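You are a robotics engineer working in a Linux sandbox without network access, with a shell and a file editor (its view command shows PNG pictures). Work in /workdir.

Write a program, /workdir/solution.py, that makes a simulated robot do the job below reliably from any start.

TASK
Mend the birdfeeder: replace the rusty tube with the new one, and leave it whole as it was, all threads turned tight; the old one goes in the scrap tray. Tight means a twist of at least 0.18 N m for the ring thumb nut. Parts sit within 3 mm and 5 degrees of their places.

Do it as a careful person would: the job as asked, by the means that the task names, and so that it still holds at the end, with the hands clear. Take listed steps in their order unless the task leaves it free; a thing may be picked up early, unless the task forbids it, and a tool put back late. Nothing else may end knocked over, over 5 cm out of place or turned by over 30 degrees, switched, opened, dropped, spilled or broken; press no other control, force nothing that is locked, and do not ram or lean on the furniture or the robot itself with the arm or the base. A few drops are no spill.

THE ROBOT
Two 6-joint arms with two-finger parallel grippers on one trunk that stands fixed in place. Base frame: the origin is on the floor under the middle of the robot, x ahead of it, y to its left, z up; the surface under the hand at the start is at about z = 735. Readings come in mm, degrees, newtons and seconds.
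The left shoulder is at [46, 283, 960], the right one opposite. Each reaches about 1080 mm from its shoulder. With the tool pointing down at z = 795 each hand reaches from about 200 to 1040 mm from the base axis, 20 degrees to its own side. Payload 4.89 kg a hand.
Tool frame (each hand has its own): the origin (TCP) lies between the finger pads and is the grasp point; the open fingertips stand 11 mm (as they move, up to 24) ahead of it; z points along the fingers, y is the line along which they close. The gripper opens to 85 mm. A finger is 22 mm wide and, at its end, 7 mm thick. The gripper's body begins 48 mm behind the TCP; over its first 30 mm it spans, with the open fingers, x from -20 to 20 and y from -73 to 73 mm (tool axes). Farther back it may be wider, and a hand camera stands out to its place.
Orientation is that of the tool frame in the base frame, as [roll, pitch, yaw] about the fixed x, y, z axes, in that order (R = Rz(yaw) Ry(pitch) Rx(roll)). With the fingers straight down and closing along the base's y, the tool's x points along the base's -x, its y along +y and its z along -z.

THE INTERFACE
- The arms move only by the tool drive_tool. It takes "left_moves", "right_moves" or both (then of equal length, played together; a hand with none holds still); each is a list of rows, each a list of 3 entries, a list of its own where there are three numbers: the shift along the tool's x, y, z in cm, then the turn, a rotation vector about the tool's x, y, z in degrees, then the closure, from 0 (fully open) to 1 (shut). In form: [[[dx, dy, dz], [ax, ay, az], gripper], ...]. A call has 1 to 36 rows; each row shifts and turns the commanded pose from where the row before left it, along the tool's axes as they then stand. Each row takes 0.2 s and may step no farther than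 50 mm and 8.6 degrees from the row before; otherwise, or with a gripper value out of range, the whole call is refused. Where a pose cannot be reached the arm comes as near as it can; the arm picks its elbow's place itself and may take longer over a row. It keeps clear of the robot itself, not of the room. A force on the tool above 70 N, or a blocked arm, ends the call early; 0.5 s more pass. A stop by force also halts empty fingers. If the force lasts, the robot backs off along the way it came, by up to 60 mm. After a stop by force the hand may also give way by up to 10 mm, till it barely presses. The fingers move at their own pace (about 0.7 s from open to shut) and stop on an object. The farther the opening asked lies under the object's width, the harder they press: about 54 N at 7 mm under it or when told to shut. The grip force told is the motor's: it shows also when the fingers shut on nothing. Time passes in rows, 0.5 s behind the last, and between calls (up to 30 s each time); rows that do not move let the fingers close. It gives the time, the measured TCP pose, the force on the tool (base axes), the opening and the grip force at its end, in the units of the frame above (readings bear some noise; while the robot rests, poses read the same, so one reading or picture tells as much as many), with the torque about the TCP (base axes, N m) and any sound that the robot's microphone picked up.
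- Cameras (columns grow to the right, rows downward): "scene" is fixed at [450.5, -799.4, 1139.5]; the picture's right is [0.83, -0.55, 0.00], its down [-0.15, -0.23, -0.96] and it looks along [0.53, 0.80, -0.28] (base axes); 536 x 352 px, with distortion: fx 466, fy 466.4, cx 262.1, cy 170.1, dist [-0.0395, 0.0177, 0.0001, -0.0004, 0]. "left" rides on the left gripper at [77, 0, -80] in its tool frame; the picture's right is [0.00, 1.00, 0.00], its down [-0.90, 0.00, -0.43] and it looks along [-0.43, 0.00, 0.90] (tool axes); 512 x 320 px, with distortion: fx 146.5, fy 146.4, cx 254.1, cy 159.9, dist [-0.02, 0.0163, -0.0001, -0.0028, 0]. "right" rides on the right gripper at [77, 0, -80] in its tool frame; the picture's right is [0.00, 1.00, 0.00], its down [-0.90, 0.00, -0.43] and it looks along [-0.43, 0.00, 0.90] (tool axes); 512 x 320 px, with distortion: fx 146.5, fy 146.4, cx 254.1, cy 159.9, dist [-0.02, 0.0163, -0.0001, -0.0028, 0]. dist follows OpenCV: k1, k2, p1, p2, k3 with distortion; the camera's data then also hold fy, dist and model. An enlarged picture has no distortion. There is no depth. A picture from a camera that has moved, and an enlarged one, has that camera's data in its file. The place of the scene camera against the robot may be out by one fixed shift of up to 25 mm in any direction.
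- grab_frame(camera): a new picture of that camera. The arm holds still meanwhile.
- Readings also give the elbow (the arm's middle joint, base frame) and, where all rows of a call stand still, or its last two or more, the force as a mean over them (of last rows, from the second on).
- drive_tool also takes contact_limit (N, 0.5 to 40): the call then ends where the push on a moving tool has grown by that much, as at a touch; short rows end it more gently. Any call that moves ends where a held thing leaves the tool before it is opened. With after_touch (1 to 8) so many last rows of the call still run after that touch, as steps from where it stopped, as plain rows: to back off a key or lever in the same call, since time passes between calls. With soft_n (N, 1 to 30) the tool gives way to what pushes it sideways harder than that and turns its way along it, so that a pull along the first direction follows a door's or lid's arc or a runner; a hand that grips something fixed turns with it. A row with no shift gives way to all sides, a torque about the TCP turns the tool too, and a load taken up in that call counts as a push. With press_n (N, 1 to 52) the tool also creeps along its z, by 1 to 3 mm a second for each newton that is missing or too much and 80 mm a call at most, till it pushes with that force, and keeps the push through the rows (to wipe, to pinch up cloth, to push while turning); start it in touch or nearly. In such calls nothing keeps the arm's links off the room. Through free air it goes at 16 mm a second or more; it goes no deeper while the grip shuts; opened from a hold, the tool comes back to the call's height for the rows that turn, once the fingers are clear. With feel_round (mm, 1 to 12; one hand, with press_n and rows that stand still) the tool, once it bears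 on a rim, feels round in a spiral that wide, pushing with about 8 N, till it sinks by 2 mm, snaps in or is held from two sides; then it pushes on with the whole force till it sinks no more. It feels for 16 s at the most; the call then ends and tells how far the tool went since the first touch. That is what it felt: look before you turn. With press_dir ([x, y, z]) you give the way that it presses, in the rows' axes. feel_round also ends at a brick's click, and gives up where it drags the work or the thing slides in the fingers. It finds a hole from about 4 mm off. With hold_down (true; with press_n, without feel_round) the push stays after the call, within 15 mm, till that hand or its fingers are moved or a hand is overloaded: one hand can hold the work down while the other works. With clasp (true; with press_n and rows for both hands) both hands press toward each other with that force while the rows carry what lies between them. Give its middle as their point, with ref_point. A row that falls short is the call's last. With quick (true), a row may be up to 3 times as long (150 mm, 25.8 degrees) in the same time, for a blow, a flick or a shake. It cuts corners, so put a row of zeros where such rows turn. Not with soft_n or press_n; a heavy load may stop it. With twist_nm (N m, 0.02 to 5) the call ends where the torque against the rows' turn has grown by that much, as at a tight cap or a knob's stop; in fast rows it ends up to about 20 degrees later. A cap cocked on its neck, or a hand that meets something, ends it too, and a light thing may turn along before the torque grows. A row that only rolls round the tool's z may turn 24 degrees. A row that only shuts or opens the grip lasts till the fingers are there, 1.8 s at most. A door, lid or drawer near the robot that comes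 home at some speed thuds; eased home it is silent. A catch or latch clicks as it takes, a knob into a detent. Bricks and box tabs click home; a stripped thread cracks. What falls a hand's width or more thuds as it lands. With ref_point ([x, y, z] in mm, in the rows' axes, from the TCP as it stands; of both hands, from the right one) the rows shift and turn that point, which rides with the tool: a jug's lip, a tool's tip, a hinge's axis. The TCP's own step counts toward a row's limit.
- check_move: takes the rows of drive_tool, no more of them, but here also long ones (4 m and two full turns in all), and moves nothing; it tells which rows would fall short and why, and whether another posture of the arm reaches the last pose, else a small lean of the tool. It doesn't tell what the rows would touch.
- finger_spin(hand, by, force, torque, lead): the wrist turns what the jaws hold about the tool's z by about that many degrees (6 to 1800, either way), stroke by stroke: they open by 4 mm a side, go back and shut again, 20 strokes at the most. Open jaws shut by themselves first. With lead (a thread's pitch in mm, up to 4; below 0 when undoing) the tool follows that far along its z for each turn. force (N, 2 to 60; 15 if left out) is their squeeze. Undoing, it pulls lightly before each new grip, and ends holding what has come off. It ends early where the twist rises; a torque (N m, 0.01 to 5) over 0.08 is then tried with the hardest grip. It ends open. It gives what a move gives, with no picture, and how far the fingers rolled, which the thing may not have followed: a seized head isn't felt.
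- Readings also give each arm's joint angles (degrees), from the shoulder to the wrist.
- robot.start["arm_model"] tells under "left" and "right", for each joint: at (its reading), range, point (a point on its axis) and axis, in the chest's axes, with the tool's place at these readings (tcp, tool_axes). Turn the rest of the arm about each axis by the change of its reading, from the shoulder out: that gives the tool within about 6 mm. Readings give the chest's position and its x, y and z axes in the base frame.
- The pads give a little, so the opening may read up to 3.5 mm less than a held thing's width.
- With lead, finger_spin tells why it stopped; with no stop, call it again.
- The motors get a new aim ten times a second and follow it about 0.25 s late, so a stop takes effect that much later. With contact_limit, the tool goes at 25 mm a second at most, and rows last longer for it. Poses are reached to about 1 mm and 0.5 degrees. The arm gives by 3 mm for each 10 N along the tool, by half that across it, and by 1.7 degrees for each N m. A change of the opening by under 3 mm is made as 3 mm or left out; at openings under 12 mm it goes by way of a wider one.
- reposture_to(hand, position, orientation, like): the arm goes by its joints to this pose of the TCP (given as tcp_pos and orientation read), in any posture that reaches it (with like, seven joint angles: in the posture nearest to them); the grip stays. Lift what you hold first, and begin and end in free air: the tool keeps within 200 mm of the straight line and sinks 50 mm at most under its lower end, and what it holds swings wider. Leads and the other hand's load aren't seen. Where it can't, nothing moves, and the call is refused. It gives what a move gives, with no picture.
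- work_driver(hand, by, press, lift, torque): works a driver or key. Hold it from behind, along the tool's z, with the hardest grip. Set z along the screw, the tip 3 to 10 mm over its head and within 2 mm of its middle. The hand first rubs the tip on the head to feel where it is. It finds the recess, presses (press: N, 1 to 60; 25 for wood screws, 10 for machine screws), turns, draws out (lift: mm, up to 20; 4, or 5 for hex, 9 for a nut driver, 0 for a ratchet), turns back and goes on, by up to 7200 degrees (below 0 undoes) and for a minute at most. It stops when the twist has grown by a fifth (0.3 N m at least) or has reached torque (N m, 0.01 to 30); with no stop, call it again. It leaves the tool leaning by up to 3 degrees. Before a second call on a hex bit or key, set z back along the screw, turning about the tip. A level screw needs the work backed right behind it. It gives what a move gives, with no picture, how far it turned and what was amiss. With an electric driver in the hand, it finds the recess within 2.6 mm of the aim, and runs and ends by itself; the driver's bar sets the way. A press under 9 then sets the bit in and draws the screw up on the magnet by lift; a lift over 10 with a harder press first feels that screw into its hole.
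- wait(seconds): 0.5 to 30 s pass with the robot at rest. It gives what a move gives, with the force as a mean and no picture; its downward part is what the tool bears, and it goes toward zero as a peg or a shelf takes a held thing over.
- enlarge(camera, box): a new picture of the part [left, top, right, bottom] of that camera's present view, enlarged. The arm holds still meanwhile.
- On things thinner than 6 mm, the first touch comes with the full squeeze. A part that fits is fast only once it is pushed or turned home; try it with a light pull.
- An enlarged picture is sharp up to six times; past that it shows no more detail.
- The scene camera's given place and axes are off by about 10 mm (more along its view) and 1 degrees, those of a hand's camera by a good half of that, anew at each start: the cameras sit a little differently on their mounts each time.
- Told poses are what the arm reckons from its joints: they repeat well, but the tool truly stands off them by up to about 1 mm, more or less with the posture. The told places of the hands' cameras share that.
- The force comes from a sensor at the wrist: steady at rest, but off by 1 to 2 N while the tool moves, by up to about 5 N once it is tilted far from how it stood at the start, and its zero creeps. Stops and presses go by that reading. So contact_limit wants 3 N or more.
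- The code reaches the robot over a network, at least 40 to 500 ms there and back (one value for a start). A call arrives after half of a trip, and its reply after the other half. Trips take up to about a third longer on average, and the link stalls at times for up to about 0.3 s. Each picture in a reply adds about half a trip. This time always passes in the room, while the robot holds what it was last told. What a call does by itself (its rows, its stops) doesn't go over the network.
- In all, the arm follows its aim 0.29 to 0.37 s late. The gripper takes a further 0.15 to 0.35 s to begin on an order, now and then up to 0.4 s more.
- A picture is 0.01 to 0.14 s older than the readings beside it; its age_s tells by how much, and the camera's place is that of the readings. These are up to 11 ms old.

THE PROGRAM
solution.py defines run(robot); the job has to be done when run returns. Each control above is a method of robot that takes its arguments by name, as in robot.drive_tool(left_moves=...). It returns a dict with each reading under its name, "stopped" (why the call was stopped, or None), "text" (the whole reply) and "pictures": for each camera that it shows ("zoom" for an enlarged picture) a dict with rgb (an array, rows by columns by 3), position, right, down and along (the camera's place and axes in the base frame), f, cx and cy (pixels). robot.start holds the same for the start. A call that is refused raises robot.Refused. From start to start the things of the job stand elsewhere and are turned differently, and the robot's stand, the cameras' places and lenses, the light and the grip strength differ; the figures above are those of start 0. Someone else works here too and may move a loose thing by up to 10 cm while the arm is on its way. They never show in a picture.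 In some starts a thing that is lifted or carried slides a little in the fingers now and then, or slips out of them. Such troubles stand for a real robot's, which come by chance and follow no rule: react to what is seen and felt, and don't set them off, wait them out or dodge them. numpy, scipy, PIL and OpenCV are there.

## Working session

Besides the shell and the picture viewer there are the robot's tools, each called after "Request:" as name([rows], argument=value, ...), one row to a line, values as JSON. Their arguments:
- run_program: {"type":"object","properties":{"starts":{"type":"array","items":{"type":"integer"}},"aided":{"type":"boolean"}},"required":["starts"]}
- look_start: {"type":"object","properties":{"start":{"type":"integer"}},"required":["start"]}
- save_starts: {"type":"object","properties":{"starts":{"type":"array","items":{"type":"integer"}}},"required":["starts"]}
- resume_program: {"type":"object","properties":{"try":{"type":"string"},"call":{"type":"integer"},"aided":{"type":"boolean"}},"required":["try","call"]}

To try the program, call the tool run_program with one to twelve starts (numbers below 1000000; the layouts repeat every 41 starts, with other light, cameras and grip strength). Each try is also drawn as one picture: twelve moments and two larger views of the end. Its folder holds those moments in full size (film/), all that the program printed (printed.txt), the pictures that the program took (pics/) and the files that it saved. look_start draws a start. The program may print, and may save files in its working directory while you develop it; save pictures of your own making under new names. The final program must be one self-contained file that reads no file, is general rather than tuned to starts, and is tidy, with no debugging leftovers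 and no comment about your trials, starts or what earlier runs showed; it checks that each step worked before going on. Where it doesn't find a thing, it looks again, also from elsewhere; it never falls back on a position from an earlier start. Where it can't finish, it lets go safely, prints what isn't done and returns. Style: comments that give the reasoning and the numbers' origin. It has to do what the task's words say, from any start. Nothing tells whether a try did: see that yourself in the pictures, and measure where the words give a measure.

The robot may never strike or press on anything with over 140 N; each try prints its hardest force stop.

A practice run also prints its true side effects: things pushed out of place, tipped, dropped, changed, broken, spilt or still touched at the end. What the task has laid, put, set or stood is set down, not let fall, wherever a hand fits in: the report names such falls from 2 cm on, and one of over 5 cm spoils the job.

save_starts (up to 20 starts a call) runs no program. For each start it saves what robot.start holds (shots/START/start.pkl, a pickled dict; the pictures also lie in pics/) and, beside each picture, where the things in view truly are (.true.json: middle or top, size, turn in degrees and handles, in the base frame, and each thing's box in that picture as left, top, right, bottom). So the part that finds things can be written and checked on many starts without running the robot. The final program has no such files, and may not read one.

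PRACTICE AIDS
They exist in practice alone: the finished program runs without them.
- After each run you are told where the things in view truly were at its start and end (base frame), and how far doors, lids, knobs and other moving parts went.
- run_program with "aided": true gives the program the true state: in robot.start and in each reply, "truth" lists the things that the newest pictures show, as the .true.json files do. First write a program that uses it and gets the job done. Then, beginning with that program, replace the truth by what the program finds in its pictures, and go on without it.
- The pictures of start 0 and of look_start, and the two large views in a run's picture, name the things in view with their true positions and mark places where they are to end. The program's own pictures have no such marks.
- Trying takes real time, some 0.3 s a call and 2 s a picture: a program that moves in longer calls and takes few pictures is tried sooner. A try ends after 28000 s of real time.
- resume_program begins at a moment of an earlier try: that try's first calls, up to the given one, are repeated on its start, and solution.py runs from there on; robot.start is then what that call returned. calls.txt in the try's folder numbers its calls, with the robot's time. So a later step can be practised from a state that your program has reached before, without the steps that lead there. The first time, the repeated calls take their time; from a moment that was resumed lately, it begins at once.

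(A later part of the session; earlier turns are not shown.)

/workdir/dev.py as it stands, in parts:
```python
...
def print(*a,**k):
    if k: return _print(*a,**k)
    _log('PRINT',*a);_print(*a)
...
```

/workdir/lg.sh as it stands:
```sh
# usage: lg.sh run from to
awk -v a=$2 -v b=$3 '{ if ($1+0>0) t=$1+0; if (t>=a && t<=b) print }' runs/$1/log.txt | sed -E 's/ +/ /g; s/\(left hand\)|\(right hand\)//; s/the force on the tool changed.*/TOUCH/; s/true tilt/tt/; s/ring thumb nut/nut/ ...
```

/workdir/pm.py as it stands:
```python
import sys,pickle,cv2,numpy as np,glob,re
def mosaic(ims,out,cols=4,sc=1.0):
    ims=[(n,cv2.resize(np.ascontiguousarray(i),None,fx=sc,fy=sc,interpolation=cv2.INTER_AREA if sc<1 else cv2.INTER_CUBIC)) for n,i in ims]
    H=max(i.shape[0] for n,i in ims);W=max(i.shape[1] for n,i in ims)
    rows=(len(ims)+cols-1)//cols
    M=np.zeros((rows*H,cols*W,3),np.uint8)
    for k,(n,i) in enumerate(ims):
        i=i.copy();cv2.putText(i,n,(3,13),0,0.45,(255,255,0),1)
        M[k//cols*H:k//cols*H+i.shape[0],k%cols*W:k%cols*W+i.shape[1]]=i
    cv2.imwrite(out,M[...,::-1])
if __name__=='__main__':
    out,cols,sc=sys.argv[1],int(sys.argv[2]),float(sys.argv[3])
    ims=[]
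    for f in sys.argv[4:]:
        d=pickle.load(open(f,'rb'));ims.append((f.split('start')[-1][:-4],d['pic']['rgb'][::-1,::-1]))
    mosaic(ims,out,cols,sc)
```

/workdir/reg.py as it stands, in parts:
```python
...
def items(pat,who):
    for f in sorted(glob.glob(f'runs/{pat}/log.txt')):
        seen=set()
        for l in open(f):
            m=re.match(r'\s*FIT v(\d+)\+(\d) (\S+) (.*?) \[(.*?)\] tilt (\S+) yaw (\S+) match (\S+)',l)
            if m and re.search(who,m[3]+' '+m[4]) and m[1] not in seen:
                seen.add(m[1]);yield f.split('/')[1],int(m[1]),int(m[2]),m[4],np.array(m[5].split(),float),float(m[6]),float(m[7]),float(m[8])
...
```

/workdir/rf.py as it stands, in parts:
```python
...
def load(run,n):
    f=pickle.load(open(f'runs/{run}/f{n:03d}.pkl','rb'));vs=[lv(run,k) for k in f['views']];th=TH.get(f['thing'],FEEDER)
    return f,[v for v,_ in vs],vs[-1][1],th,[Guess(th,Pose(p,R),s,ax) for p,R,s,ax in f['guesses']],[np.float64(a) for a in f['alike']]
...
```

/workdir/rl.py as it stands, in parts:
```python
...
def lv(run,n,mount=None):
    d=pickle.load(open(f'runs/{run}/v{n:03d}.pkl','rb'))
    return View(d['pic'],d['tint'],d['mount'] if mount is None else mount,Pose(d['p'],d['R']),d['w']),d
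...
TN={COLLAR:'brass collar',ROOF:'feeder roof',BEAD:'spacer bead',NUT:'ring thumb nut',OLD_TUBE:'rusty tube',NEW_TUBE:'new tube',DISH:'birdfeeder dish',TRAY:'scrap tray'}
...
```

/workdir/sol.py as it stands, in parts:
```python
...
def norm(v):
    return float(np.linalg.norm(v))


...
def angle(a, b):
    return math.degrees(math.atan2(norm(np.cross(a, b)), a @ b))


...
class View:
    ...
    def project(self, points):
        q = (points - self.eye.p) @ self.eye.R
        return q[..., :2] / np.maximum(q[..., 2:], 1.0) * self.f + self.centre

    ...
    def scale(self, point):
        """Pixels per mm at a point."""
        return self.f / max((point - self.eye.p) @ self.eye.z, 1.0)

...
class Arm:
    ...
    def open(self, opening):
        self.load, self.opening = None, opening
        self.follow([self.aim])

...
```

```bash
cd /workdir && cat rf.py ff.py t2.py vw.py && cat > df.py <<'E'
import pickle,glob,numpy as np
np.set_printoptions(precision=1,suppress=True)
seen=set()
for d in sorted(glob.glob('runs/01[4-8]_start*')):
    for f in sorted(glob.glob(d+'/v*.pkl')):
        T=pickle.load(open(f,'rb'))['truth']
        if 'birdfeeder dish' not in T: continue
        c=np.array(T['birdfeeder dish']['centre'])
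        for n,t in T.items():
            r=np.linalg.norm((np.array(t['centre'])-c)[:2])
            if n!='birdfeeder dish' and 8<r<85 and t['centre'][2]<735+50:
                k=(d,n,round(r/3),round(t['tilt']/3))
                if k not in seen:
                    seen.add(k);print(d[5:],f[-7:-4],n,'r %.1f'%r,'z %.1f'%(t['centre'][2]-735),'tilt',t['tilt'],t.get('size'))
E
python df.py
```

```text
# rf.py pattern regex : replay saved fits; compare with logged result and truth
from reg import *
import collections
def fits(pat,who):
    for f in sorted(glob.glob(f'runs/{pat}/log.txt')):
        for l in open(f):
            m=re.match(r'\s*FIT v(\d+)\+(\d) (\S+) (.*?) \[.*match (\S+).*#(\d+)',l)
            if m and re.search(who,m[3]+' '+m[4]): yield f.split('/')[1],int(m[6]),m[3].split('<')[0]+'<'+m[3].split('<')[1]
def load(run,n):
    f=pickle.load(open(f'runs/{run}/f{n:03d}.pkl','rb'));vs=[lv(run,k) for k in f['views']];th=TH.get(f['thing'],FEEDER)
    return f,[v for v,_ in vs],vs[-1][1],th,[Guess(th,Pose(p,R),s,ax) for p,R,s,ax in f['guesses']],[np.float64(a) for a in f['alike']]
def go(c):
    run,n,who=c;f,views,d,th,gs,alike=load(run,n);p,m=fit(views,gs,alike);t=d['truth'].get(TN[th])
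    if not t: return None
    e=lambda p:norm((p(th.middle)-t['centre'])[:2 if th in(DISH,TRAY) else 3])
    return who,run[4:],n,f['m'],m,e(Pose(*f['pose'])),e(p)
if __name__=='__main__':
    G=collections.defaultdict(list)
    for r in Pool(2).map(go,list(fits(sys.argv[1],sys.argv[2]))):
        if r: G[r[0]].append(r)
    np.set_printoptions(precision=2)
    for k,R in G.items():
        a=np.array([r[3:] for r in R])
        print(k,len(R),'match',np.percentile(a[:,0],[0,50]),'->',np.percentile(a[:,1],[0,50]),'err',np.percentile(a[:,2],[50,90,100]),'->',np.percentile(a[:,3],[50,90,100]),[r[1:3] for r in sorted(R,key=lambda r:r[5]-r[6])[:2]])
# replay every examine of runs with the general search
from reg import *
import time,sol
def cases(pat):
    for f in sorted(glob.glob(f'runs/{pat}/log.txt')):
        run=f.split('/')[1];seen={}
        for l in open(f):
            m=re.match(r'\s*FIT v(\d+)\+(\d) (\S*examine\S*) (.*?) \[.*match (\S+).*#(\d+)',l)
            if m: seen.setdefault((int(m[1]),int(m[2]),m[4]),[]).append((float(m[5]),int(m[6])))
        for (n,k,th),v in seen.items(): yield run,n,k,th,v
def go(c):
    run,n,k,th,v=c;th=TH[th];vs=[lv(run,n+i) for i in range(k+1)];d=vs[-1][1];views=[x for x,_ in vs]
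    alike=[np.float64(a) for a in pickle.load(open(f'runs/{run}/f{v[0][1]:03d}.pkl','rb'))['alike']]
    pt=d['point'];rod=pt[2]>TABLE+60
    t0=time.time()
    p,m=fit_fallen(views,th,on_table(pt),np.array([70,70,150]) if rod else np.array([30,30,th.size+20]),alike)
    t=d['truth'].get(TN[th]);c=p(th.points);c=(c.max(0)+c.min(0))/2
    hc=[np.mean([hole_contrast(x,th,q) for x in views]) for q in [p]] if th.bore else ''
    return f"{run[4:]:8s} v{n:<3d} {th.name[-6:]:6s} old {max(v)[0]:.2f} new {m:.2f} tilt {p.tilt:5.1f} true {t and t['tilt']} err {t and p(th.middle)-t['centre']} low {p(th.points)[:,2].min()-TABLE:.1f} {np.round(hc,2) if th.bore else ''} {time.time()-t0:.0f}s"
if __name__=='__main__':
    cs=[c for c in cases(sys.argv[1]) if re.search(sys.argv[2],f'{c[0]} {c[1]} {c[3]} {max(c[4])[0]}')]
    print(len(cs))
    for r in Pool(2).imap(go,cs[:int(sys.argv[3])]): print(r,flush=True)
from fk import *
import time
def rep(tag,j,th,goal=None):
    t0=time.time();g=j.plan_grasp(th,j.where[DISH].p if goal is None else goal)
    if not g: print(tag,'NONE',f'{time.time()-t0:.1f}s');return
    t1=time.time()-t0;a=g.arm;h=g.part.inverse()@g.tool
    a.load=Load(th,h.inverse(),g.width);j.forget(th)
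    sp=next(j.free_spots(th,j.arms));t=j.plan_release(a,sp,(*np.arange(0,.85*th.tipping,7),90,150))
    r=t and t@a.load.pose
    print(tag,a.side,'final',g.final,'w',g.width,g.opening,'lean %.0f'%angle(g.tool.z,-Z),'z',g.tool.z*10,'roll %.0f'%a.roll_of(g.tool),'alpha %.0f'%angle(h.z,-Z),f'{t1:.1f}s','| release',t and 'tilt %.0f lean %.0f roll %.0f drop %.1f'%(r.tilt,angle(t.z,-Z),a.roll_of(t),r(th.points)[:,2].min()-TABLE))
def fp(run,n):
    d=pickle.load(open(f'runs/{run}/f{n:03d}.pkl','rb'));return Pose(*d['pose'])
def rest(th,xy,R,floor=0):
    p=Pose(np.array([*xy,0])-R@th.middle,R);return p.shifted(Z*(TABLE+floor-p(th.points)[:,2].min()))
if __name__=='__main__':
    rep('nut5',mkjob((800,150),WHOLE[:4],{NUT:fp('016_start5',32)}),NUT)
    rep('nut6',mkjob((800,0),WHOLE[:4],{NUT:fp('016_start6',100)}),NUT)
    rep('roof6',mkjob((800,0),WHOLE[:2],{ROOF:fp('016_start6',75)}),ROOF)
    c=fp('016_start7',70);c=c.turned(turn(180*c.R[:,0]),c(12.9*Z))
    rep('collar7',mkjob((800,50),WHOLE[:1],{COLLAR:c}),COLLAR)
    c=fp('016_start2',45);c=c.turned(turn(180*c.R[:,0]),c(.85*Z))
    rep('roof2',mkjob((850,100),[OLD_TUBE,COLLAR],{ROOF:c}),ROOF)
    for th in WHOLE:
        for st in ([],):
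            rep(th.name+' upright',mkjob((800,50),st,{th:Pose([680,200,TABLE])}),th)
        rep(th.name+' stacked',mkjob((800,50),WHOLE[:WHOLE.index(th)+1]),th)
    for h in range(0,360,45):
        rep(f'roof inv {h}',mkjob((800,50),WHOLE[:2],{ROOF:rest(ROOF,(680,160),turn(h*Z)@turn(148*Y))}),ROOF)
    for h in range(0,360,60):
        R=turn(h*Z)@turn(68*Y);rep(f'roof lean {h}',mkjob((800,50),WHOLE[:2],{ROOF:rest(ROOF,np.array([800,50])+55*(turn(h*Z)@X)[:2],R,8)}),ROOF)
    rep('collar inv',mkjob((800,50),WHOLE[:1],{COLLAR:rest(COLLAR,(680,160),turn(180*Y))}),COLLAR)
# vw.py run:n0[:count] ... mosaic of views
from rl import *
ims=[]
for a in sys.argv[1:]:
    run,n0,*c=a.split(':')
    for n in range(int(n0),int(n0)+int(c[0] if c else 4)):
        v,d=lv(run,n);im=(255*(v.rgb/255)**0.8).astype(np.uint8)[::-1,::-1]
        ims.append((f'{run[4:]} {n}',im[:,66:446]))
mosaic(ims,'v/a.png',4,1)Traceback (most recent call last):
  File "/workdir/df.py", line 10, in <module>
    r=np.linalg.norm((np.array(t['centre'])-c)[:2])
                               ~^^^^^^^^^^
KeyError: 'centre'
```

```bash
cd /workdir && sed -i "s/        for n,t in T.items():/        for n,t in T.items():\n            if 'centre' not in t: continue/" df.py && python df.py; cat rl.py fk.py reg.py ov.py
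```

```text
016_start7 072 brass collar r 57.5 z 29.0 tilt 160 [55.0, 55.0, 19.0]
017_start13 060 new tube r 48.3 z 41.0 tilt 95 [54.0, 54.0, 72.0]
017_start13 068 new tube r 48.3 z 41.0 tilt 90 [54.0, 54.0, 72.0]
018_start1 081 brass collar r 58.1 z 28.0 tilt 21 [55.0, 55.0, 19.0]
018_start10 054 brass collar r 57.7 z 29.0 tilt 160 [55.0, 55.0, 19.0]
018_start12 049 brass collar r 57.6 z 28.0 tilt 22 [55.0, 55.0, 19.0]
018_start12 132 spacer bead r 59.0 z 18.0 tilt 180 [21.0, 22.0, 14.0]
import pickle,glob,sys,numpy as np,cv2
from sol import *
from pm import mosaic
np.set_printoptions(precision=1,suppress=True,linewidth=170)
def lv(run,n,mount=None):
    d=pickle.load(open(f'runs/{run}/v{n:03d}.pkl','rb'))
    return View(d['pic'],d['tint'],d['mount'] if mount is None else mount,Pose(d['p'],d['R']),d['w']),d
def draw(v,th,pose,size=None):
    im=v.rgb.astype(np.uint8).copy()
    for P in th.at(pose): cv2.polylines(im,[cv2.convexHull((v.project(P)*16).astype(np.int32))],True,(0,255,255),1,cv2.LINE_AA,4)
    if size: im=cv2.getRectSubPix(im,(size,size),tuple(v.project(pose(th.middle))))
    return im[::-1,::-1]
TN={COLLAR:'brass collar',ROOF:'feeder roof',BEAD:'spacer bead',NUT:'ring thumb nut',OLD_TUBE:'rusty tube',NEW_TUBE:'new tube',DISH:'birdfeeder dish',TRAY:'scrap tray'}
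def tpose(d,th):
    t=d['truth'][TN[th]];return Pose([*t['centre'][:2],t['foot_top_z'][0]],turn(Z*(t['yaw']+90*(th is TRAY))))
def looks(pat,who):
    for f in sorted(glob.glob(f'runs/{pat}/log.txt')):
        seen=set()
        for l in open(f):
            m=re.match(r'\s*FIT v(\d+)\+0 (\S+) (.*?) \[',l)
            if m and re.search(who,m[2]+' '+m[3]) and m[1] not in seen:
                seen.add(m[1]);yield f.split('/')[1],int(m[1])
import re
PAL=dict(table=(120,60,140),green=(0,160,0),gold=(255,200,0),cream=(255,255,255),rust=(130,50,0),orange=(255,90,0),silver=(90,200,255))
def masks(v,th=None,pose=None):
    im=np.zeros(v.rgb.shape,np.uint8)
    for k in ('table','silver','cream','green','orange','rust','gold'): im[v.masks[k]]=PAL[k]
    if th:
        own,back=v.evidence(th,pose.p)
        im[own&~v.masks[th.colour]]//=2;im[own&~v.masks[th.colour]]+=np.array([0,90,0],np.uint8)
        for P in th.at(pose): cv2.polylines(im,[cv2.convexHull((v.project(P)*16).astype(np.int32))],True,(255,0,0),1,cv2.LINE_AA,4)
    return im[::-1,::-1]
from rl import *
class Stub:
    start=pickle.load(open('shots/0/start.pkl','rb'))
    class Refused(Exception): pass
def mkjob(F=(750,0),stacked=(),parts={}):
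    j=Job(Stub());j.stacked=list(stacked);j.where[TRAY]=Pose([F[0]+25,F[1]-290,TABLE]);j.set_dish(Pose([*F,TABLE]));j.where.update(parts)
    for a in j.arms: a.room=500
    j.free[:]=(GRID[...,0]>F[0]-345)&(GRID[...,0]<F[0]+120)&(abs(GRID[...,1]-F[1])<600)
    return j
# usage: reg.py runpattern regex  -> replays upright `see` fits from a perturbed true pose
from rl import *
from multiprocessing import Pool
TH={t.name:t for t in (COLLAR,ROOF,BEAD,NUT,OLD_TUBE,NEW_TUBE,DISH,TRAY)}
def items(pat,who):
    for f in sorted(glob.glob(f'runs/{pat}/log.txt')):
        seen=set()
        for l in open(f):
            m=re.match(r'\s*FIT v(\d+)\+(\d) (\S+) (.*?) \[(.*?)\] tilt (\S+) yaw (\S+) match (\S+)',l)
            if m and re.search(who,m[3]+' '+m[4]) and m[1] not in seen:
                seen.add(m[1]);yield f.split('/')[1],int(m[1]),int(m[2]),m[4],np.array(m[5].split(),float),float(m[6]),float(m[7]),float(m[8])
def alike_of(d,th):
    cols={"gold": ("gold", "rust"), "rust": ("orange",)}.get(th.colour,(th.colour,))
    return [P for o in TN if o is not th and o.colour in cols and TN[o] in d['truth'] for P in o.at(tpose(d,o))]
def one(it):
    run,n,k,th,p,tilt,yaw,m0=it
    th=TH[th]
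    if tilt>5: return None
    vs=[lv(run,n+i) for i in range(k+1)];d=vs[-1][1];t=tpose(d,th)
    g=Pose(p+[2,-1.5,0],turn(yaw*Z))
    q,m=fit([v for v,_ in vs],shifted_guesses(th,g,6),alike_of(d,th))
    return run.split('start')[1],n,m0,m,norm((p-t.p)[:2]),norm((q.p-t.p)[:2])
if __name__=='__main__':
  for who in sys.argv[2:]:
    R=[r for r in Pool(2).map(one,list(items(sys.argv[1],who))) if r]
    a=np.array([r[2:] for r in R]);np.set_printoptions(precision=2)
    print(who,len(R),'match old',np.percentile(a[:,0],[0,10,50]),'new',np.percentile(a[:,1],[0,10,50]),'err old',np.percentile(a[:,2],[50,90,100]),'new',np.percentile(a[:,3],[50,90,100]))
    print('  worst',[(r[0],r[1],round(r[3],2)) for r in sorted(R,key=lambda r:r[3])[:5]])
# usage: ov.py THING size run:n ...  overlay of fit + edge points, and masks
from reg import *
th=globals()[sys.argv[1]];S=int(sys.argv[2]);ims=[]
for a in sys.argv[3:]:
    run,n=a.split(':');run=run if '_' in run else '015_start'+run;n=int(n)
    v,d=lv(run,n);p=tpose(d,th)
    p,m=fit([v],shifted_guesses(th,p,6),alike_of(d,th))
    o=Outline(v,th.at(p),*v.evidence(th,p.p),3)
    s=v.scale(p(th.middle));sz=int(s*th.size*2.6);k=S/sz
    im=cv2.resize(v.rgb.astype(np.uint8),None,fx=k,fy=k,interpolation=cv2.INTER_CUBIC)
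    im=(255*(im/255.)**0.7).astype(np.uint8)
    mk=cv2.resize(np.ascontiguousarray(masks(v,th,p)[::-1,::-1]),None,fx=k,fy=k,interpolation=cv2.INTER_NEAREST)
    for P in th.at(p): cv2.polylines(im,[cv2.convexHull((((v.project(P)+.5)*k-.5)*16).astype(np.int32))],True,(0,255,255),1,cv2.LINE_AA,4)
    for q in o.edge: cv2.circle(im,tuple((((q+.5)*k-.5)*16).astype(int).tolist()),24,(255,0,0) if th not in(TRAY,OLD_TUBE) else (255,255,255),-1,cv2.LINE_AA,4)
    c=tuple(k*v.project(p(th.middle)))
    ims.append((f'{a} {m:.2f} vis {o.visible}/{o.samples} found {len(o.edge)}',cv2.getRectSubPix(im,(S,S),c)[::-1,::-1]))
    ims.append(('',cv2.getRectSubPix(mk,(S,S),c)[::-1,::-1]))
mosaic(ims[::2]+ims[1::2],'v/a.png',len(ims)//2,1)
```

```bash
cd /workdir && grep -n "FIT.*collar" runs/018_start3/log.txt | cut -c1-170 | head -20; grep "FIT.*dish" runs/018_start3/log.txt | cut -c1-120 | sed -n 1,60p
```

```text
212:         FIT v56+0 see_load<set_down<park brass collar [622.6  -6.3 814.6] tilt 0.3 yaw -10 match 0.99 err [ 1.6 -0.2 -0. ] true tilt 0 yaw -100.0 #61
213:         FIT v56+0 see_load<set_down<park brass collar [622.4  -6.2 814.8] tilt 0.4 yaw -10 match 0.99 err [ 1.4 -0.2  0.2] true tilt 0 yaw -100.0 #62
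218:         FIT v57+0 see<set_down<park brass collar [621.3  -5.6 735. ] tilt 0.0 yaw -10 match 0.98 err [ 0.3 -0.6  0.4] true tilt 0 yaw -100.0 #63
297:         FIT v79+0 see<take<step brass collar [621.4  -5.8 735. ] tilt 0.0 yaw -10 match 0.90 err [ 0.4 -0.8  0.4] true tilt 0 yaw -100.0 #90
299:         FIT v80+0 see<take<step brass collar [621.4  -5.4 735. ] tilt 0.0 yaw -10 match 0.99 err [ 0.4 -0.4  0.4] true tilt 0 yaw -100.0 #91
302:         FIT v81+0 see<take<step brass collar [621.6  -5.3 735. ] tilt 0.0 yaw -10 match 1.00 err [ 0.6 -0.3  0.4] true tilt 0 yaw -100.0 #92
307:         FIT v83+0 see_load<centre<put_on brass collar [750.8 100.2 892.6] tilt 0.3 yaw 0 match 0.96 err [ 0.9  0.2 -1. ] true tilt 0 yaw -90.0 #94
308:         FIT v83+0 see_load<centre<put_on brass collar [750.6 100.2 892.9] tilt 0.6 yaw 0 match 1.00 err [ 0.7  0.3 -0.7] true tilt 0 yaw -90.0 #95
314:         FIT v85+0 check_seat<put_on<step brass collar [751.2  99.4 810.6] tilt 0.0 yaw 0 match 0.88 err [ 1.2 -0.6 -0. ] true tilt 0 yaw -90.0 #97
         FIT v24+0 see_dish<take<step dish [750.8  99.3 735. ] tilt 0.0 yaw 0 match 0.66 err [ 0.8 -0.7] true tilt 0 yaw
         FIT v26+0 see_dish<take<step dish [750.6  99.3 735. ] tilt 0.0 yaw 0 match 0.67 err [ 0.6 -0.7] true tilt 0 yaw
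         FIT v28+0 see_dish<take<step dish [750.3  99.1 735. ] tilt 0.0 yaw 0 match 0.67 err [ 0.3 -0.9] true tilt 0 yaw
         FIT v30+0 see_dish<regrip<unscrew dish [750.9  99.2 735. ] tilt 0.0 yaw 0 match 0.63 err [ 0.9 -0.8] true tilt 
         FIT v31+0 see_dish<regrip<unscrew dish [750.5  99.5 735. ] tilt 0.0 yaw 0 match 0.65 err [ 0.5 -0.5] true tilt 
         FIT v32+0 see_dish<regrip<unscrew dish [750.7  99.3 735. ] tilt 0.0 yaw 0 match 0.63 err [ 0.7 -0.7] true tilt 
         FIT v33+0 see_dish<regrip<unscrew dish [750.8  99.3 735. ] tilt 0.0 yaw 0 match 0.65 err [ 0.8 -0.7] true tilt 
         FIT v34+0 see_dish<regrip<unscrew dish [750.7  99.3 735. ] tilt 0.0 yaw 0 match 0.63 err [ 0.7 -0.7] true tilt 
         FIT v35+0 see_dish<regrip<unscrew dish [750.7  99.3 735. ] tilt 0.0 yaw 0 match 0.63 err [ 0.7 -0.7] true tilt 
         FIT v36+0 see_dish<regrip<unscrew dish [750.9  99.3 735. ] tilt 0.0 yaw 0 match 0.64 err [ 0.9 -0.7] true tilt 
         FIT v46+0 see_dish<take<step dish [751.1  99.  735. ] tilt 0.0 yaw 0 match 0.62 err [ 1.1 -1. ] true tilt 0 yaw
         FIT v47+0 see_dish<take<step dish [750.7  99.4 735. ] tilt 0.0 yaw 0 match 0.62 err [ 0.7 -0.6] true tilt 0 yaw
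         FIT v50+0 see_dish<take<step dish [750.9  99.5 735. ] tilt 0.0 yaw 0 match 0.63 err [ 0.9 -0.5] true tilt 0 yaw
         FIT v51+0 see_dish<take<step dish [750.7  99.5 735. ] tilt 0.0 yaw 0 match 0.62 err [ 0.7 -0.5] true tilt 0 yaw
         FIT v54+0 see_dish<take<step dish [750.8  99.2 735. ] tilt 0.0 yaw 0 match 0.99 err [ 0.8 -0.8] true tilt 0 yaw
         FIT v55+0 see_dish<take<step dish [750.8  99.4 735. ] tilt 0.0 yaw 0 match 0.83 err [ 0.8 -0.6] true tilt 0 yaw
         FIT v58+0 see_dish<take<step dish [751.   99.6 735. ] tilt 0.0 yaw 0 match 0.99 err [ 1.  -0.4] true tilt 0 yaw
         FIT v59+0 see_dish<take<step dish [750.4  99.6 735. ] tilt 0.0 yaw 0 match 0.85 err [ 0.4 -0.4] true tilt 0 yaw
         FIT v73+0 see_dish<centre<put_on dish [750.9  99.3 735. ] tilt 0.0 yaw 0 match 1.00 err [ 0.9 -0.7] true tilt 0
         FIT v75+0 see_dish<centre<put_on dish [750.9  99.6 735. ] tilt 0.0 yaw 0 match 0.97 err [ 0.9 -0.4] true tilt 0
         FIT v77+0 see_dish<check_seat<put_on dish [750.6  99.5 735. ] tilt 0.0 yaw 0 match 0.85 err [ 0.6 -0.5] true ti
         FIT v82+0 see_dish<centre<put_on dish [750.8  99.3 735. ] tilt 0.0 yaw 0 match 0.83 err [ 0.8 -0.7] true tilt 0
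         FIT v84+0 see_dish<check_seat<put_on dish [750.9  99.4 735. ] tilt 0.0 yaw 0 match 0.90 err [ 0.9 -0.6] true ti
         FIT v97+0 see_dish<centre<put_on dish [750.7  99.3 735. ] tilt 0.0 yaw 0 match 0.57 err [ 0.7 -0.7] true tilt 0
         FIT v99+0 see_dish<check_seat<put_on dish [750.7  99.4 735. ] tilt 0.0 yaw 0 match 0.62 err [ 0.7 -0.6] true ti
         FIT v112+0 see_dish<centre<put_on dish [750.9  99.5 735. ] tilt 0.0 yaw 0 match 0.66 err [ 0.9 -0.5] true tilt 
         FIT v114+0 see_dish<check_seat<put_on dish [751.   99.1 735. ] tilt 0.0 yaw 0 match 0.64 err [ 1.  -0.9] true t
         FIT v124+0 see_dish<centre<put_on dish [750.9  99.4 735. ] tilt 0.0 yaw 0 match 0.61 err [ 0.9 -0.6] true tilt 
         FIT v126+0 see_dish<regrip<screw_on dish [750.9  99.4 735. ] tilt 0.0 yaw 0 match 0.64 err [ 0.9 -0.6] true til
         FIT v127+0 see_dish<regrip<screw_on dish [750.9  99.4 735. ] tilt 0.0 yaw 0 match 0.66 err [ 0.9 -0.6] true til
         FIT v128+0 see_dish<regrip<screw_on dish [750.6  99.4 735. ] tilt 0.0 yaw 0 match 0.65 err [ 0.6 -0.6] true til
         FIT v129+0 see_dish<regrip<screw_on dish [750.7  99.2 735. ] tilt 0.0 yaw 0 match 0.64 err [ 0.7 -0.8] true til
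         FIT v130+0 see_dish<regrip<screw_on dish [750.8  99.4 735. ] tilt 0.0 yaw 0 match 0.65 err [ 0.8 -0.6] true til
         FIT v131+0 see_dish<regrip<screw_on dish [750.8  99.3 735. ] tilt 0.0 yaw 0 match 0.66 err [ 0.8 -0.7] true til
         FIT v132+0 see_dish<regrip<screw_on dish [751.   99.4 735. ] tilt 0.0 yaw 0 match 0.65 err [ 1.  -0.6] true til
         FIT v133+0 see_dish<regrip<tighten dish [750.8  99.3 735. ] tilt 0.0 yaw 0 match 0.63 err [ 0.8 -0.7] true tilt
         FIT v134+0 see_dish<regrip<tighten dish [750.7  99.5 735. ] tilt 0.0 yaw 0 match 0.63 err [ 0.7 -0.5] true tilt
         FIT v135+0 see_dish<check_seat<put_on dish [750.5  99.1 735. ] tilt 0.0 yaw 0 match 0.68 err [ 0.5 -0.9] true t
```

```bash
cd /workdir && sh lg.sh 018_start11 400 700 | grep -v "^ *[0-9.]* [lr] travel" | head -70
```

```text
 FIT v64+0 see_dish<take<step dish [699.4 150.8 735. ] tilt 0.0 yaw 0 match 0.75 err [-0.6 0.8] tt 0 yaw -90.0 #80
 408.9 r move<take<step n2 [672. 135.5 845.7] [-179.9 35.1 -149.6] F [-0.5 -0.9 1.6] Mz 0.08 w 76.4 0.0 j 2.5 
 FIT v65+0 see_dish<take<step dish [699.1 150.7 735. ] tilt 0.0 yaw 0 match 0.68 err [-0.9 0.7] tt 0 yaw -90.0 #81
 410.2 r move<settle<take n1 [672.8 136.2 845.8] [-179.9 35. -150.1] F [-0.7 -0.4 1.2] Mz 0.03 w 76.4 0.1 j 3.0 
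 412.9 r probe<take<step n9 [694.3 148.4 809.5] [-179.9 35. -150.1] F [-0.5 -0.2 1.3] Mz 0.03 w 76.4 0.0 j 2.9 
 414.9 r close<take<step n1 [694.6 148.1 809.8] [179.8 35. -150.3] F [-0.9 0.3 1.2] Mz -0.02 w 53.5 43.8 j 2.9 
 417.7 r move<rise<take n10 [695. 148.2 957.5] [179.8 34.9 -150.3] F [-0.5 -0.5 0.8] Mz 0.04 w 53.5 43.4 j 2.9 
 FIT v66+0 see<scrap<step scrap tray [724.5 -139.2 735. ] tilt 0.0 yaw 0 match 0.89 err [-0.5 0.8] tt 0 yaw -90.0 #82
 423.5 r move<set_down<scrap n3 [720. -140.2 882.7] [-179.7 35.2 -169.8] F [-0.7 -0.3 1.3] Mz 0.05 w 53.5 43.9 j 2.1 
 FIT v67+0 see_load<set_down<scrap rusty tube [725.3 -138.6 818.1] tilt 0.3 yaw -20 match 0.98 err [0.2 1.5 -0.9] tt 0 yaw -108.0 #83
 FIT v67+0 see_load<set_down<scrap rusty tube [725.7 -138.5 817.9] tilt 0.9 yaw -20 match 0.98 err [0.1 1.5 -1.1] tt 0 yaw -108.0 #84
 425.4 r move<set_down<scrap n1 [719.4 -141.1 883.4] [-179.7 35.1 -169.8] F [-0.2 0. 1. ] Mz 0.03 w 53.5 43.8 j 2.1 
 430.5 r probe<set_down<scrap n24 [719.4 -140.7 803.1] [179.8 34.8 -170. ] F [-0.1 -0.2 2.5] Mz 0.07 w 53.5 44.0 j 2.2 row 22 : TOUCH
 432.1 r open<release<set_down n1 [719.4 -140.7 803.1] [179.8 34.8 -170.1] F [-0.2 -0.2 1.7] Mz 0.05 w 75.6 0.0 j 2.2 
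 433.6 r move<withdraw<set_down n3 [693.3 -145.5 840.1] [179.8 34.9 -170.1] F [-0.3 -0.7 0.4] Mz 0.08 w 75.6 0.1 j 2.3 
 FIT v68+0 see<set_down<scrap rusty tube [724.5 -139.1 739. ] tilt 0.0 yaw -20 match 0.86 err [-0.5 0.9 0. ] tt 0 yaw -109.0 #85
 435.4 r move<rise<travel n3 [693.5 -145.3 912.2] [179.8 34.8 -170.1] F [-1.2 -0.3 1. ] Mz 0.03 w 75.6 0.0 j 2.3 
 FIT v69+0 see<take<step new tube [580.4 294.9 735. ] tilt 0.0 yaw 0 match 0.96 err [-0.6 0.9 0. ] tt 0 yaw -166.0 #86
 440.8 r move<take<step n3 [559.7 274. 833.9] [179.9 35.3 -135.1] F [-0.2 -0.1 2.4] Mz 0.02 w 75.6 0.1 j 0.3 
 FIT v70+0 see<take<step new tube [580.5 294.6 735. ] tilt 0.0 yaw 0 match 1.24 err [-0.5 0.6 0. ] tt 0 yaw -166.0 #87
 442.4 r move<settle<take n1 [559.9 273.9 834.1] [179.9 35.2 -135.1] F [0. 0. 2.2] Mz 0.03 w 75.6 0.0 j 0.3 
 443.4 r move<settle<take n1 [559.9 273.9 834.1] [179.9 35.2 -135.1] F [-0.2 0. 2.1] Mz 0.02 w 75.6 0.1 j 0.3 
 444.5 r move<settle<take n1 [559.1 272.9 835.1] [179.9 35.2 -135.1] F [-0.5 -0.3 0.8] Mz 0.0 w 75.6 0.0 j 0.3 
 447.1 r probe<take<step n9 [577.4 290.8 798.1] [180. 34.7 -135.1] F [-0.7 0.5 1.1] Mz -0.03 w 75.6 0.1 j 0.3 
 FIT v71+0 see<take<step new tube [579.9 294.3 735. ] tilt 0.0 yaw 0 match 0.98 err [-1.1 0.3 0. ] tt 0 yaw -166.0 #88
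 449.9 r close<take<step n1 [577.4 290.7 798.4] [180. 34.7 -135.1] F [-0.8 0.1 1.3] Mz -0.03 w 53.1 43.7 j 0.3 
 452.9 r move<rise<take n11 [577.4 291.2 957.6] [-180. 34.6 -135.1] F [-0.6 0.2 0.9] Mz -0.02 w 53.1 43.6 j 0.3 
 FIT v72+0 see_dish<centre<put_on dish [699.4 150.8 735. ] tilt 0.0 yaw 0 match 0.76 err [-0.6 0.8] tt 0 yaw -90.0 #89
 FIT v73+0 see_load<centre<put_on new tube [698.4 151.2 894.6] tilt 0.2 yaw -10 match 0.85 err [-1.6 0.3 0.6] tt 0 yaw -176.0 #90
 FIT v73+0 see_load<centre<put_on new tube [698.5 151.3 894.8] tilt 0.4 yaw -10 match 0.86 err [-1.7 0.3 0.8] tt 0 yaw -176.0 #91
 457.7 r move<settle<centre n1 [697.3 148.9 957.7] [-179.7 34.7 -144.8] F [-1.1 -0.2 1.2] Mz 0.0 w 53.1 43.6 j -2.3 
 458.8 r move<settle<centre n1 [697.4 147.6 957.5] [-179.7 34.7 -144.8] F [-1.2 0. 0.6] Mz -0.03 w 53.1 43.5 j -2.4 
 464.8 r probe<lower<put_on n26 [697.9 148.6 828. ] [-179.7 34.7 -144.8] F [-0.7 -0.7 1.6] Mz 0.04 w 53.1 43.0 j -2.4 
 FIT v74+0 see_dish<centre<put_on dish [699.3 150.7 735. ] tilt 0.0 yaw 0 match 0.84 err [-0.7 0.7] tt 0 yaw -90.0 #92
 FIT v75+0 see_load<centre<put_on new tube [701. 151.5 764.7] tilt 0.2 yaw -10 match 1.10 err [-1.1 0.6 0.7] tt 0 yaw -176.0 #93
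 FIT v75+0 see_load<centre<put_on new tube [700.9 151.6 764.6] tilt 0.3 yaw -10 match 1.10 err [-1.1 0.8 0.6] tt 0 yaw -176.0 #94
 467.4 r move<settle<centre n1 [697.4 147.8 825.9] [-179.7 34.8 -144.8] F [-0.2 -0.1 1.3] Mz 0.04 w 53.1 43.3 j -2.4 
 468.5 r move<settle<centre n1 [696.6 148.4 825.7] [179.7 34.6 -145.2] F [-0.4 -0.1 0.7] Mz 0.04 w 53.1 43.1 j -2.2 
 469.5 r move<settle<centre n1 [696.6 148.4 825.7] [179.7 34.6 -145.1] F [-0.3 0. 0.5] Mz 0.02 w 53.1 43.3 j -2.2 
 472.6 r probe<lower<put_on n12 [696.2 147.5 809.4] [179.9 34.7 -145. ] F [-0.6 0.1 1.6] Mz 0.02 w 53.1 43.8 j -2.2 row 12 : TOUCH
 474.3 r open<release<seat n1 [696.2 147.5 809.4] [179.9 34.7 -145.1] F [-0.5 -0.4 1.2] Mz 0.04 w 75.2 0.0 j -2.2 
 475.7 r move<withdraw<put_on n3 [675.7 132.3 846.3] [179.9 34.7 -145.1] F [-0.8 -0.1 0.8] Mz -0.02 w 75.2 0.2 j -2.4 
 FIT v76+0 see_dish<check_seat<put_on dish [699.4 150.7 735. ] tilt 0.0 yaw 0 match 0.74 err [-0.6 0.7] tt 0 yaw -90.0 #95
 FIT v77+0 check_seat<put_on<step new tube [699.7 150.9 745.9] tilt 0.0 yaw -10 match 1.23 err [-0.3 0.9 -0.1] tt 0 yaw -176.0 #96
 478.0 r move<rise<travel n2 [675.1 132.1 912.5] [179.9 34.6 -145.1] F [-0.5 -0.4 0.8] Mz 0.02 w 75.2 0.0 j -2.4 
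 FIT v78+0 see<take<step collar [598.4 18.3 735. ] tilt 0.0 yaw -10 match 0.90 err [0.4 0.3 0.4] tt 0 yaw -96.0 #97
 487.3 l move<take<step n4 [598.4 18.8 777.3] [-179.9 -0.3 154.8] F [-0.4 0.1 0.1] Mz -0.01 w 76.9 0.1 j 0.0 
 FIT v79+0 see<take<step collar [598.2 18.3 735. ] tilt 0.0 yaw -10 match 0.98 err [0.2 0.3 0.4] tt 0 yaw -96.0 #98
 488.7 l move<settle<take n1 [598. 19.1 777.3] [179.7 0.3 154.9] F [0. 0.4 0.2] Mz 0.0 w 76.9 0.0 j 0.2 
 489.7 l move<settle<take n1 [598. 18.8 777.3] [-179.8 0.2 154.8] F [-0.7 0.4 0.1] Mz -0.02 w 76.9 0.1 j 0.0 
 491.2 l probe<take<step n3 [598.1 18.7 762.6] [-179.8 0.2 154.8] F [-0.7 0.2 0.1] Mz -0.01 w 76.9 0.1 j 0.0 
 FIT v80+0 see<take<step collar [598.2 18.7 735. ] tilt 0.0 yaw -10 match 1.00 err [0.2 0.7 0.4] tt 0 yaw -96.0 #99
 493.9 l close<take<step n1 [598.2 18.6 763.1] [-179.8 0.1 154.8] F [-0.4 0.7 0.1] Mz -0.01 w 54.8 43.5 j 0.0 
 496.9 l move<rise<take n11 [598. 18.4 921.2] [-179.8 0. 154.8] F [-0.4 0.3 -1.6] Mz -0.01 w 54.8 42.8 j 0.0 
PRINT INJECT ('COLLAR', 'put_on', -15.0) [690. 139.3 921.7]
 500.2 l open<release<travel n1 [689.9 139.1 921.7] [179.6 0.2 165. ] F [-0.9 -0.1 -0.1] Mz 0.0 w 76.9 0.0 j -2.0 
PRINT Trying again: the collar slipped from the fingers.
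 FIT v81+3 examine<find<recover collar [703.9 138. 811. ] tilt 0.0 yaw 0 match 0.24 err [0.9 4. -6.6] tt 0 yaw -59.0 #100
 FIT v81+3 fit_fallen<examine<find collar [703.3 134.6 817.8] tilt 0.6 yaw 169 match 0.74 err [0.2 0.7 0.2] tt 0 yaw -59.0 #101
 FIT v81+3 fit_fallen<examine<find collar [704.4 134.5 842.4] tilt 175.6 yaw 169 match 0.72 err [0.7 0.7 6. ] tt 0 yaw -59.0 #102
 FIT v81+3 fit_fallen<examine<find collar [703.3 134.6 817.9] tilt 0.5 yaw 18 match 0.76 err [0.2 0.6 0.3] tt 0 yaw -59.0 #103
 FIT v81+3 fit_fallen<examine<find collar [704.4 134.7 842.4] tilt 175.9 yaw 18 match 0.75 err [0.7 0.7 6. ] tt 0 yaw -59.0 #104
 FIT v81+3 fit_fallen<examine<find collar [703.3 134.6 817.7] tilt 0.5 yaw 37 match 0.73 err [0.2 0.6 0.1] tt 0 yaw -59.0 #105
 FIT v81+3 fit_fallen<examine<find collar [704. 135. 842.3] tilt 177.1 yaw 37 match 0.73 err [0.5 0.9 5.9] tt 0 yaw -59.0 #106
 FIT v81+3 fit_fallen<examine<find collar [703.4 134.5 817.8] tilt 0.4 yaw 140 match 0.72 err [0.4 0.6 0.2] tt 0 yaw -59.0 #107
 FIT v81+3 fit_fallen<examine<find collar [704.3 134.6 842.5] tilt 175.6 yaw 140 match 0.72 err [0.6 0.7 6.1] tt 0 yaw -59.0 #108
 FIT v81+3 fit_fallen<examine<find collar [703.3 134.5 817.9] tilt 0.1 yaw 65 match 0.72 err [0.3 0.5 0.3] tt 0 yaw -59.0 #109
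 FIT v81+3 fit_fallen<examine<find collar [704.4 134.6 842.5] tilt 175.5 yaw 65 match 0.74 err [0.6 0.7 6.1] tt 0 yaw -59.0 #110
 FIT v85+0 see<confirm<recover roof [710.5 237.8 757.2] tilt 23.7 yaw 112 match 0.98 err [0.6 0.7 0.5] tt 23 yaw -91.0 #111
 FIT v86+0 see<take<step collar [698.4 136. 842.4] tilt 175.9 yaw 18 match 0.54 err [-5.3 2.1 6. ] tt 0 yaw -59.0 #112
```

```bash
cd /workdir && cat > cz.py <<'E'
# cz.py size run:n:THING ... zoom on a thing by truth
from reg import *
S=int(sys.argv[1]);ims=[]
for a in sys.argv[2:]:
    run,n,th=a.split(':');th=globals()[th];v,d=lv(run,int(n));t=d['truth'][TN[th]];c=np.array(t['centre'])
    k=S/(v.scale(c)*th.size*2.5);im=cv2.resize(v.rgb.astype(np.uint8),None,fx=k,fy=k,interpolation=cv2.INTER_CUBIC)
    im=(255*(im/255.)**0.75).astype(np.uint8)
    ims.append((f"{run[4:]} {n} tilt {t['tilt']} sl {angle(v.eye.p-c,Z):.0f}",cv2.getRectSubPix(im,(S,S),tuple(k*v.project(c)))[::-1,::-1]))
mosaic(ims,'v/a.png',4,1)
E
grep -l "collar.*true tilt 1[78]" runs/01[678]*/log.txt; grep "collar.*true tilt 1[78]" runs/01[678]*/log.txt | grep -v fit_fallen | cut -c1-160
```

```text
(no output)
```

```bash
cd /workdir && grep "collar.*true tilt" runs/01[678]*/log.txt | grep -v "true tilt [0-3] " | grep -v fit_fallen | cut -c6-170;  python cz.py 380 018_start3:79:COLLAR 018_start3:80:COLLAR 018_start3:81:COLLAR 018_start3:57:COLLAR 018_start11:81:COLLAR 018_start11:82:COLLAR 018_start11:83:COLLAR 018_start11:84:COLLAR 018_start10:54:COLLAR 018_start10:55:COLLAR 018_start10:56:COLLAR 018_start10:57:COLLAR
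```

```text
016_start7/log.txt:         FIT v72+3 examine<find<recover brass collar [735.6  27.2 811. ] tilt 0.0 yaw 0 match 0.03 err [-27.4  21.2  56.4] true tilt 160 yaw 10.0 
016_start7/log.txt:         FIT v72+3 examine<find<recover brass collar [760.2   2.6 749.5] tilt 20.0 yaw -2 match 0.65 err [-0.7 -1.  -5.7] true tilt 160 yaw 10.0 #
016_start7/log.txt:         FIT v77+0 see<take brass collar [761.8   1.9 749.5] tilt 20.0 yaw 4 match 0.61 err [ 0.6 -1.5 -5.7] true tilt 160 yaw 10.0 #72
016_start7/log.txt:         FIT v78+0 see<take brass collar [770.8   1.9 749.5] tilt 20.0 yaw 9 match 0.41 err [ 9.4 -1.3 -5.7] true tilt 160 yaw 10.0 #73
018_start1/log.txt:         FIT v81+3 examine<find<recover brass collar [821.1 117.  811. ] tilt 0.0 yaw 0 match 0.11 err [ 14.1 -22.   57.4] true tilt 21 yaw -76.0 
018_start1/log.txt:         FIT v86+0 see<take<step brass collar [805.3 141.4 754.1] tilt 21.2 yaw 8 match 0.84 err [ 0.5 -0.2 -0.1] true tilt 21 yaw -76.0 #103
018_start1/log.txt:         FIT v87+0 see<take<step brass collar [803.8 141.  754.1] tilt 21.2 yaw 20 match 0.91 err [-0.5 -0.1 -0.1] true tilt 21 yaw -76.0 #104
018_start1/log.txt:         FIT v88+0 see<take<step brass collar [804.5 141.  754.1] tilt 21.2 yaw 16 match 0.87 err [-0.  -0.3 -0.1] true tilt 21 yaw -76.0 #105
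018_start1/log.txt:         FIT v89+0 see<take<step brass collar [804.  141.  754.1] tilt 21.2 yaw 20 match 0.83 err [-0.4 -0.2 -0.1] true tilt 21 yaw -76.0 #106
018_start1/log.txt:         FIT v90+0 see<take<step brass collar [804.1 141.  754.1] tilt 21.2 yaw 20 match 0.72 err [-0.2 -0.1 -0.1] true tilt 21 yaw -76.0 #107
018_start10/log.txt:         FIT v54+3 examine<find<recover brass collar [799.3 -48.  811. ] tilt 0.0 yaw 0 match 0.17 err [31.3 50.  56.4] true tilt 160 yaw 23.0 #5
018_start10/log.txt:         FIT v59+0 see<take<step brass collar [769.7 -93.8 772.3] tilt 158.8 yaw -72 match 0.93 err [-0.3  1.5 -0.5] true tilt 160 yaw 23.0 #66
018_start10/log.txt:         FIT v60+0 see<take<step brass collar [769.4 -93.6 772.3] tilt 158.8 yaw -71 match 0.83 err [-0.6  1.6 -0.5] true tilt 160 yaw 23.0 #67
018_start10/log.txt:         FIT v61+0 see<take<step brass collar [770.4 -93.4 772.3] tilt 158.8 yaw -68 match 0.78 err [ 0.6  1.7 -0.5] true tilt 160 yaw 23.0 #68
018_start10/log.txt:         FIT v62+0 see_load<set_down<park brass collar [ 574.4 -136.4  845.6] tilt 89.9 yaw 30 match 0.90 err [-0.9  1.5  1.6] true tilt 91 yaw -
018_start10/log.txt:         FIT v62+0 see_load<set_down<park brass collar [ 574.6 -136.7  843.1] tilt 91.1 yaw 30 match 0.91 err [-0.7  1.1 -1. ] true tilt 91 yaw -
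018_start10/log.txt:         FIT v63+0 see<set_down<park brass collar [ 572.3 -138.3  764.1] tilt 89.9 yaw 29 match 0.80 err [-1.1  1.5  1.1] true tilt 90 yaw -151.0
018_start10/log.txt:         FIT v88+0 see<take<step brass collar [ 573.1 -138.9  764.1] tilt 89.9 yaw 29 match 0.81 err [-0.3  0.9  1.1] true tilt 90 yaw -151.0 #10
018_start10/log.txt:         FIT v89+0 see<take<step brass collar [ 573.4 -139.2  764.1] tilt 89.9 yaw 29 match 0.88 err [-0.1  0.6  1.1] true tilt 90 yaw -151.0 #10
018_start10/log.txt:         FIT v90+0 see<take<step brass collar [ 572.7 -139.4  764.1] tilt 89.9 yaw 30 match 0.75 err [-0.6  0.5  1.1] true tilt 90 yaw -151.0 #10
018_start10/log.txt:         FIT v91+0 see_load<set_down<park brass collar [731.5 102.8 818.9] tilt 6.9 yaw 120 match 0.87 err [-0.5  1.4  0.3] true tilt 7 yaw 24.0 
018_start10/log.txt:         FIT v91+0 see_load<set_down<park brass collar [734.5 105.5 817.3] tilt 5.3 yaw 120 match 0.84 err [ 2.3  3.9 -1.3] true tilt 7 yaw 24.0 
018_start12/log.txt:         FIT v49+3 examine<find<recover brass collar [751.7  49.9 811. ] tilt 0.0 yaw 0 match 0.17 err [ 55.7 -20.1  57.4] true tilt 22 yaw -96.0
018_start12/log.txt:         FIT v55+0 see<take<step brass collar [692.9  72.3 754.2] tilt 23.1 yaw 65 match 0.75 err [ 0.3  1.  -0.2] true tilt 22 yaw -96.0 #55
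018_start12/log.txt:         FIT v56+0 see<take<step brass collar [693.4  71.9 754.2] tilt 23.1 yaw 66 match 0.82 err [ 0.8  0.6 -0.2] true tilt 22 yaw -96.0 #56
018_start12/log.txt:         FIT v57+0 see<take<step brass collar [693.   72.3 754.2] tilt 23.1 yaw 66 match 0.80 err [ 0.5  1.  -0.2] true tilt 22 yaw -96.0 #57
```

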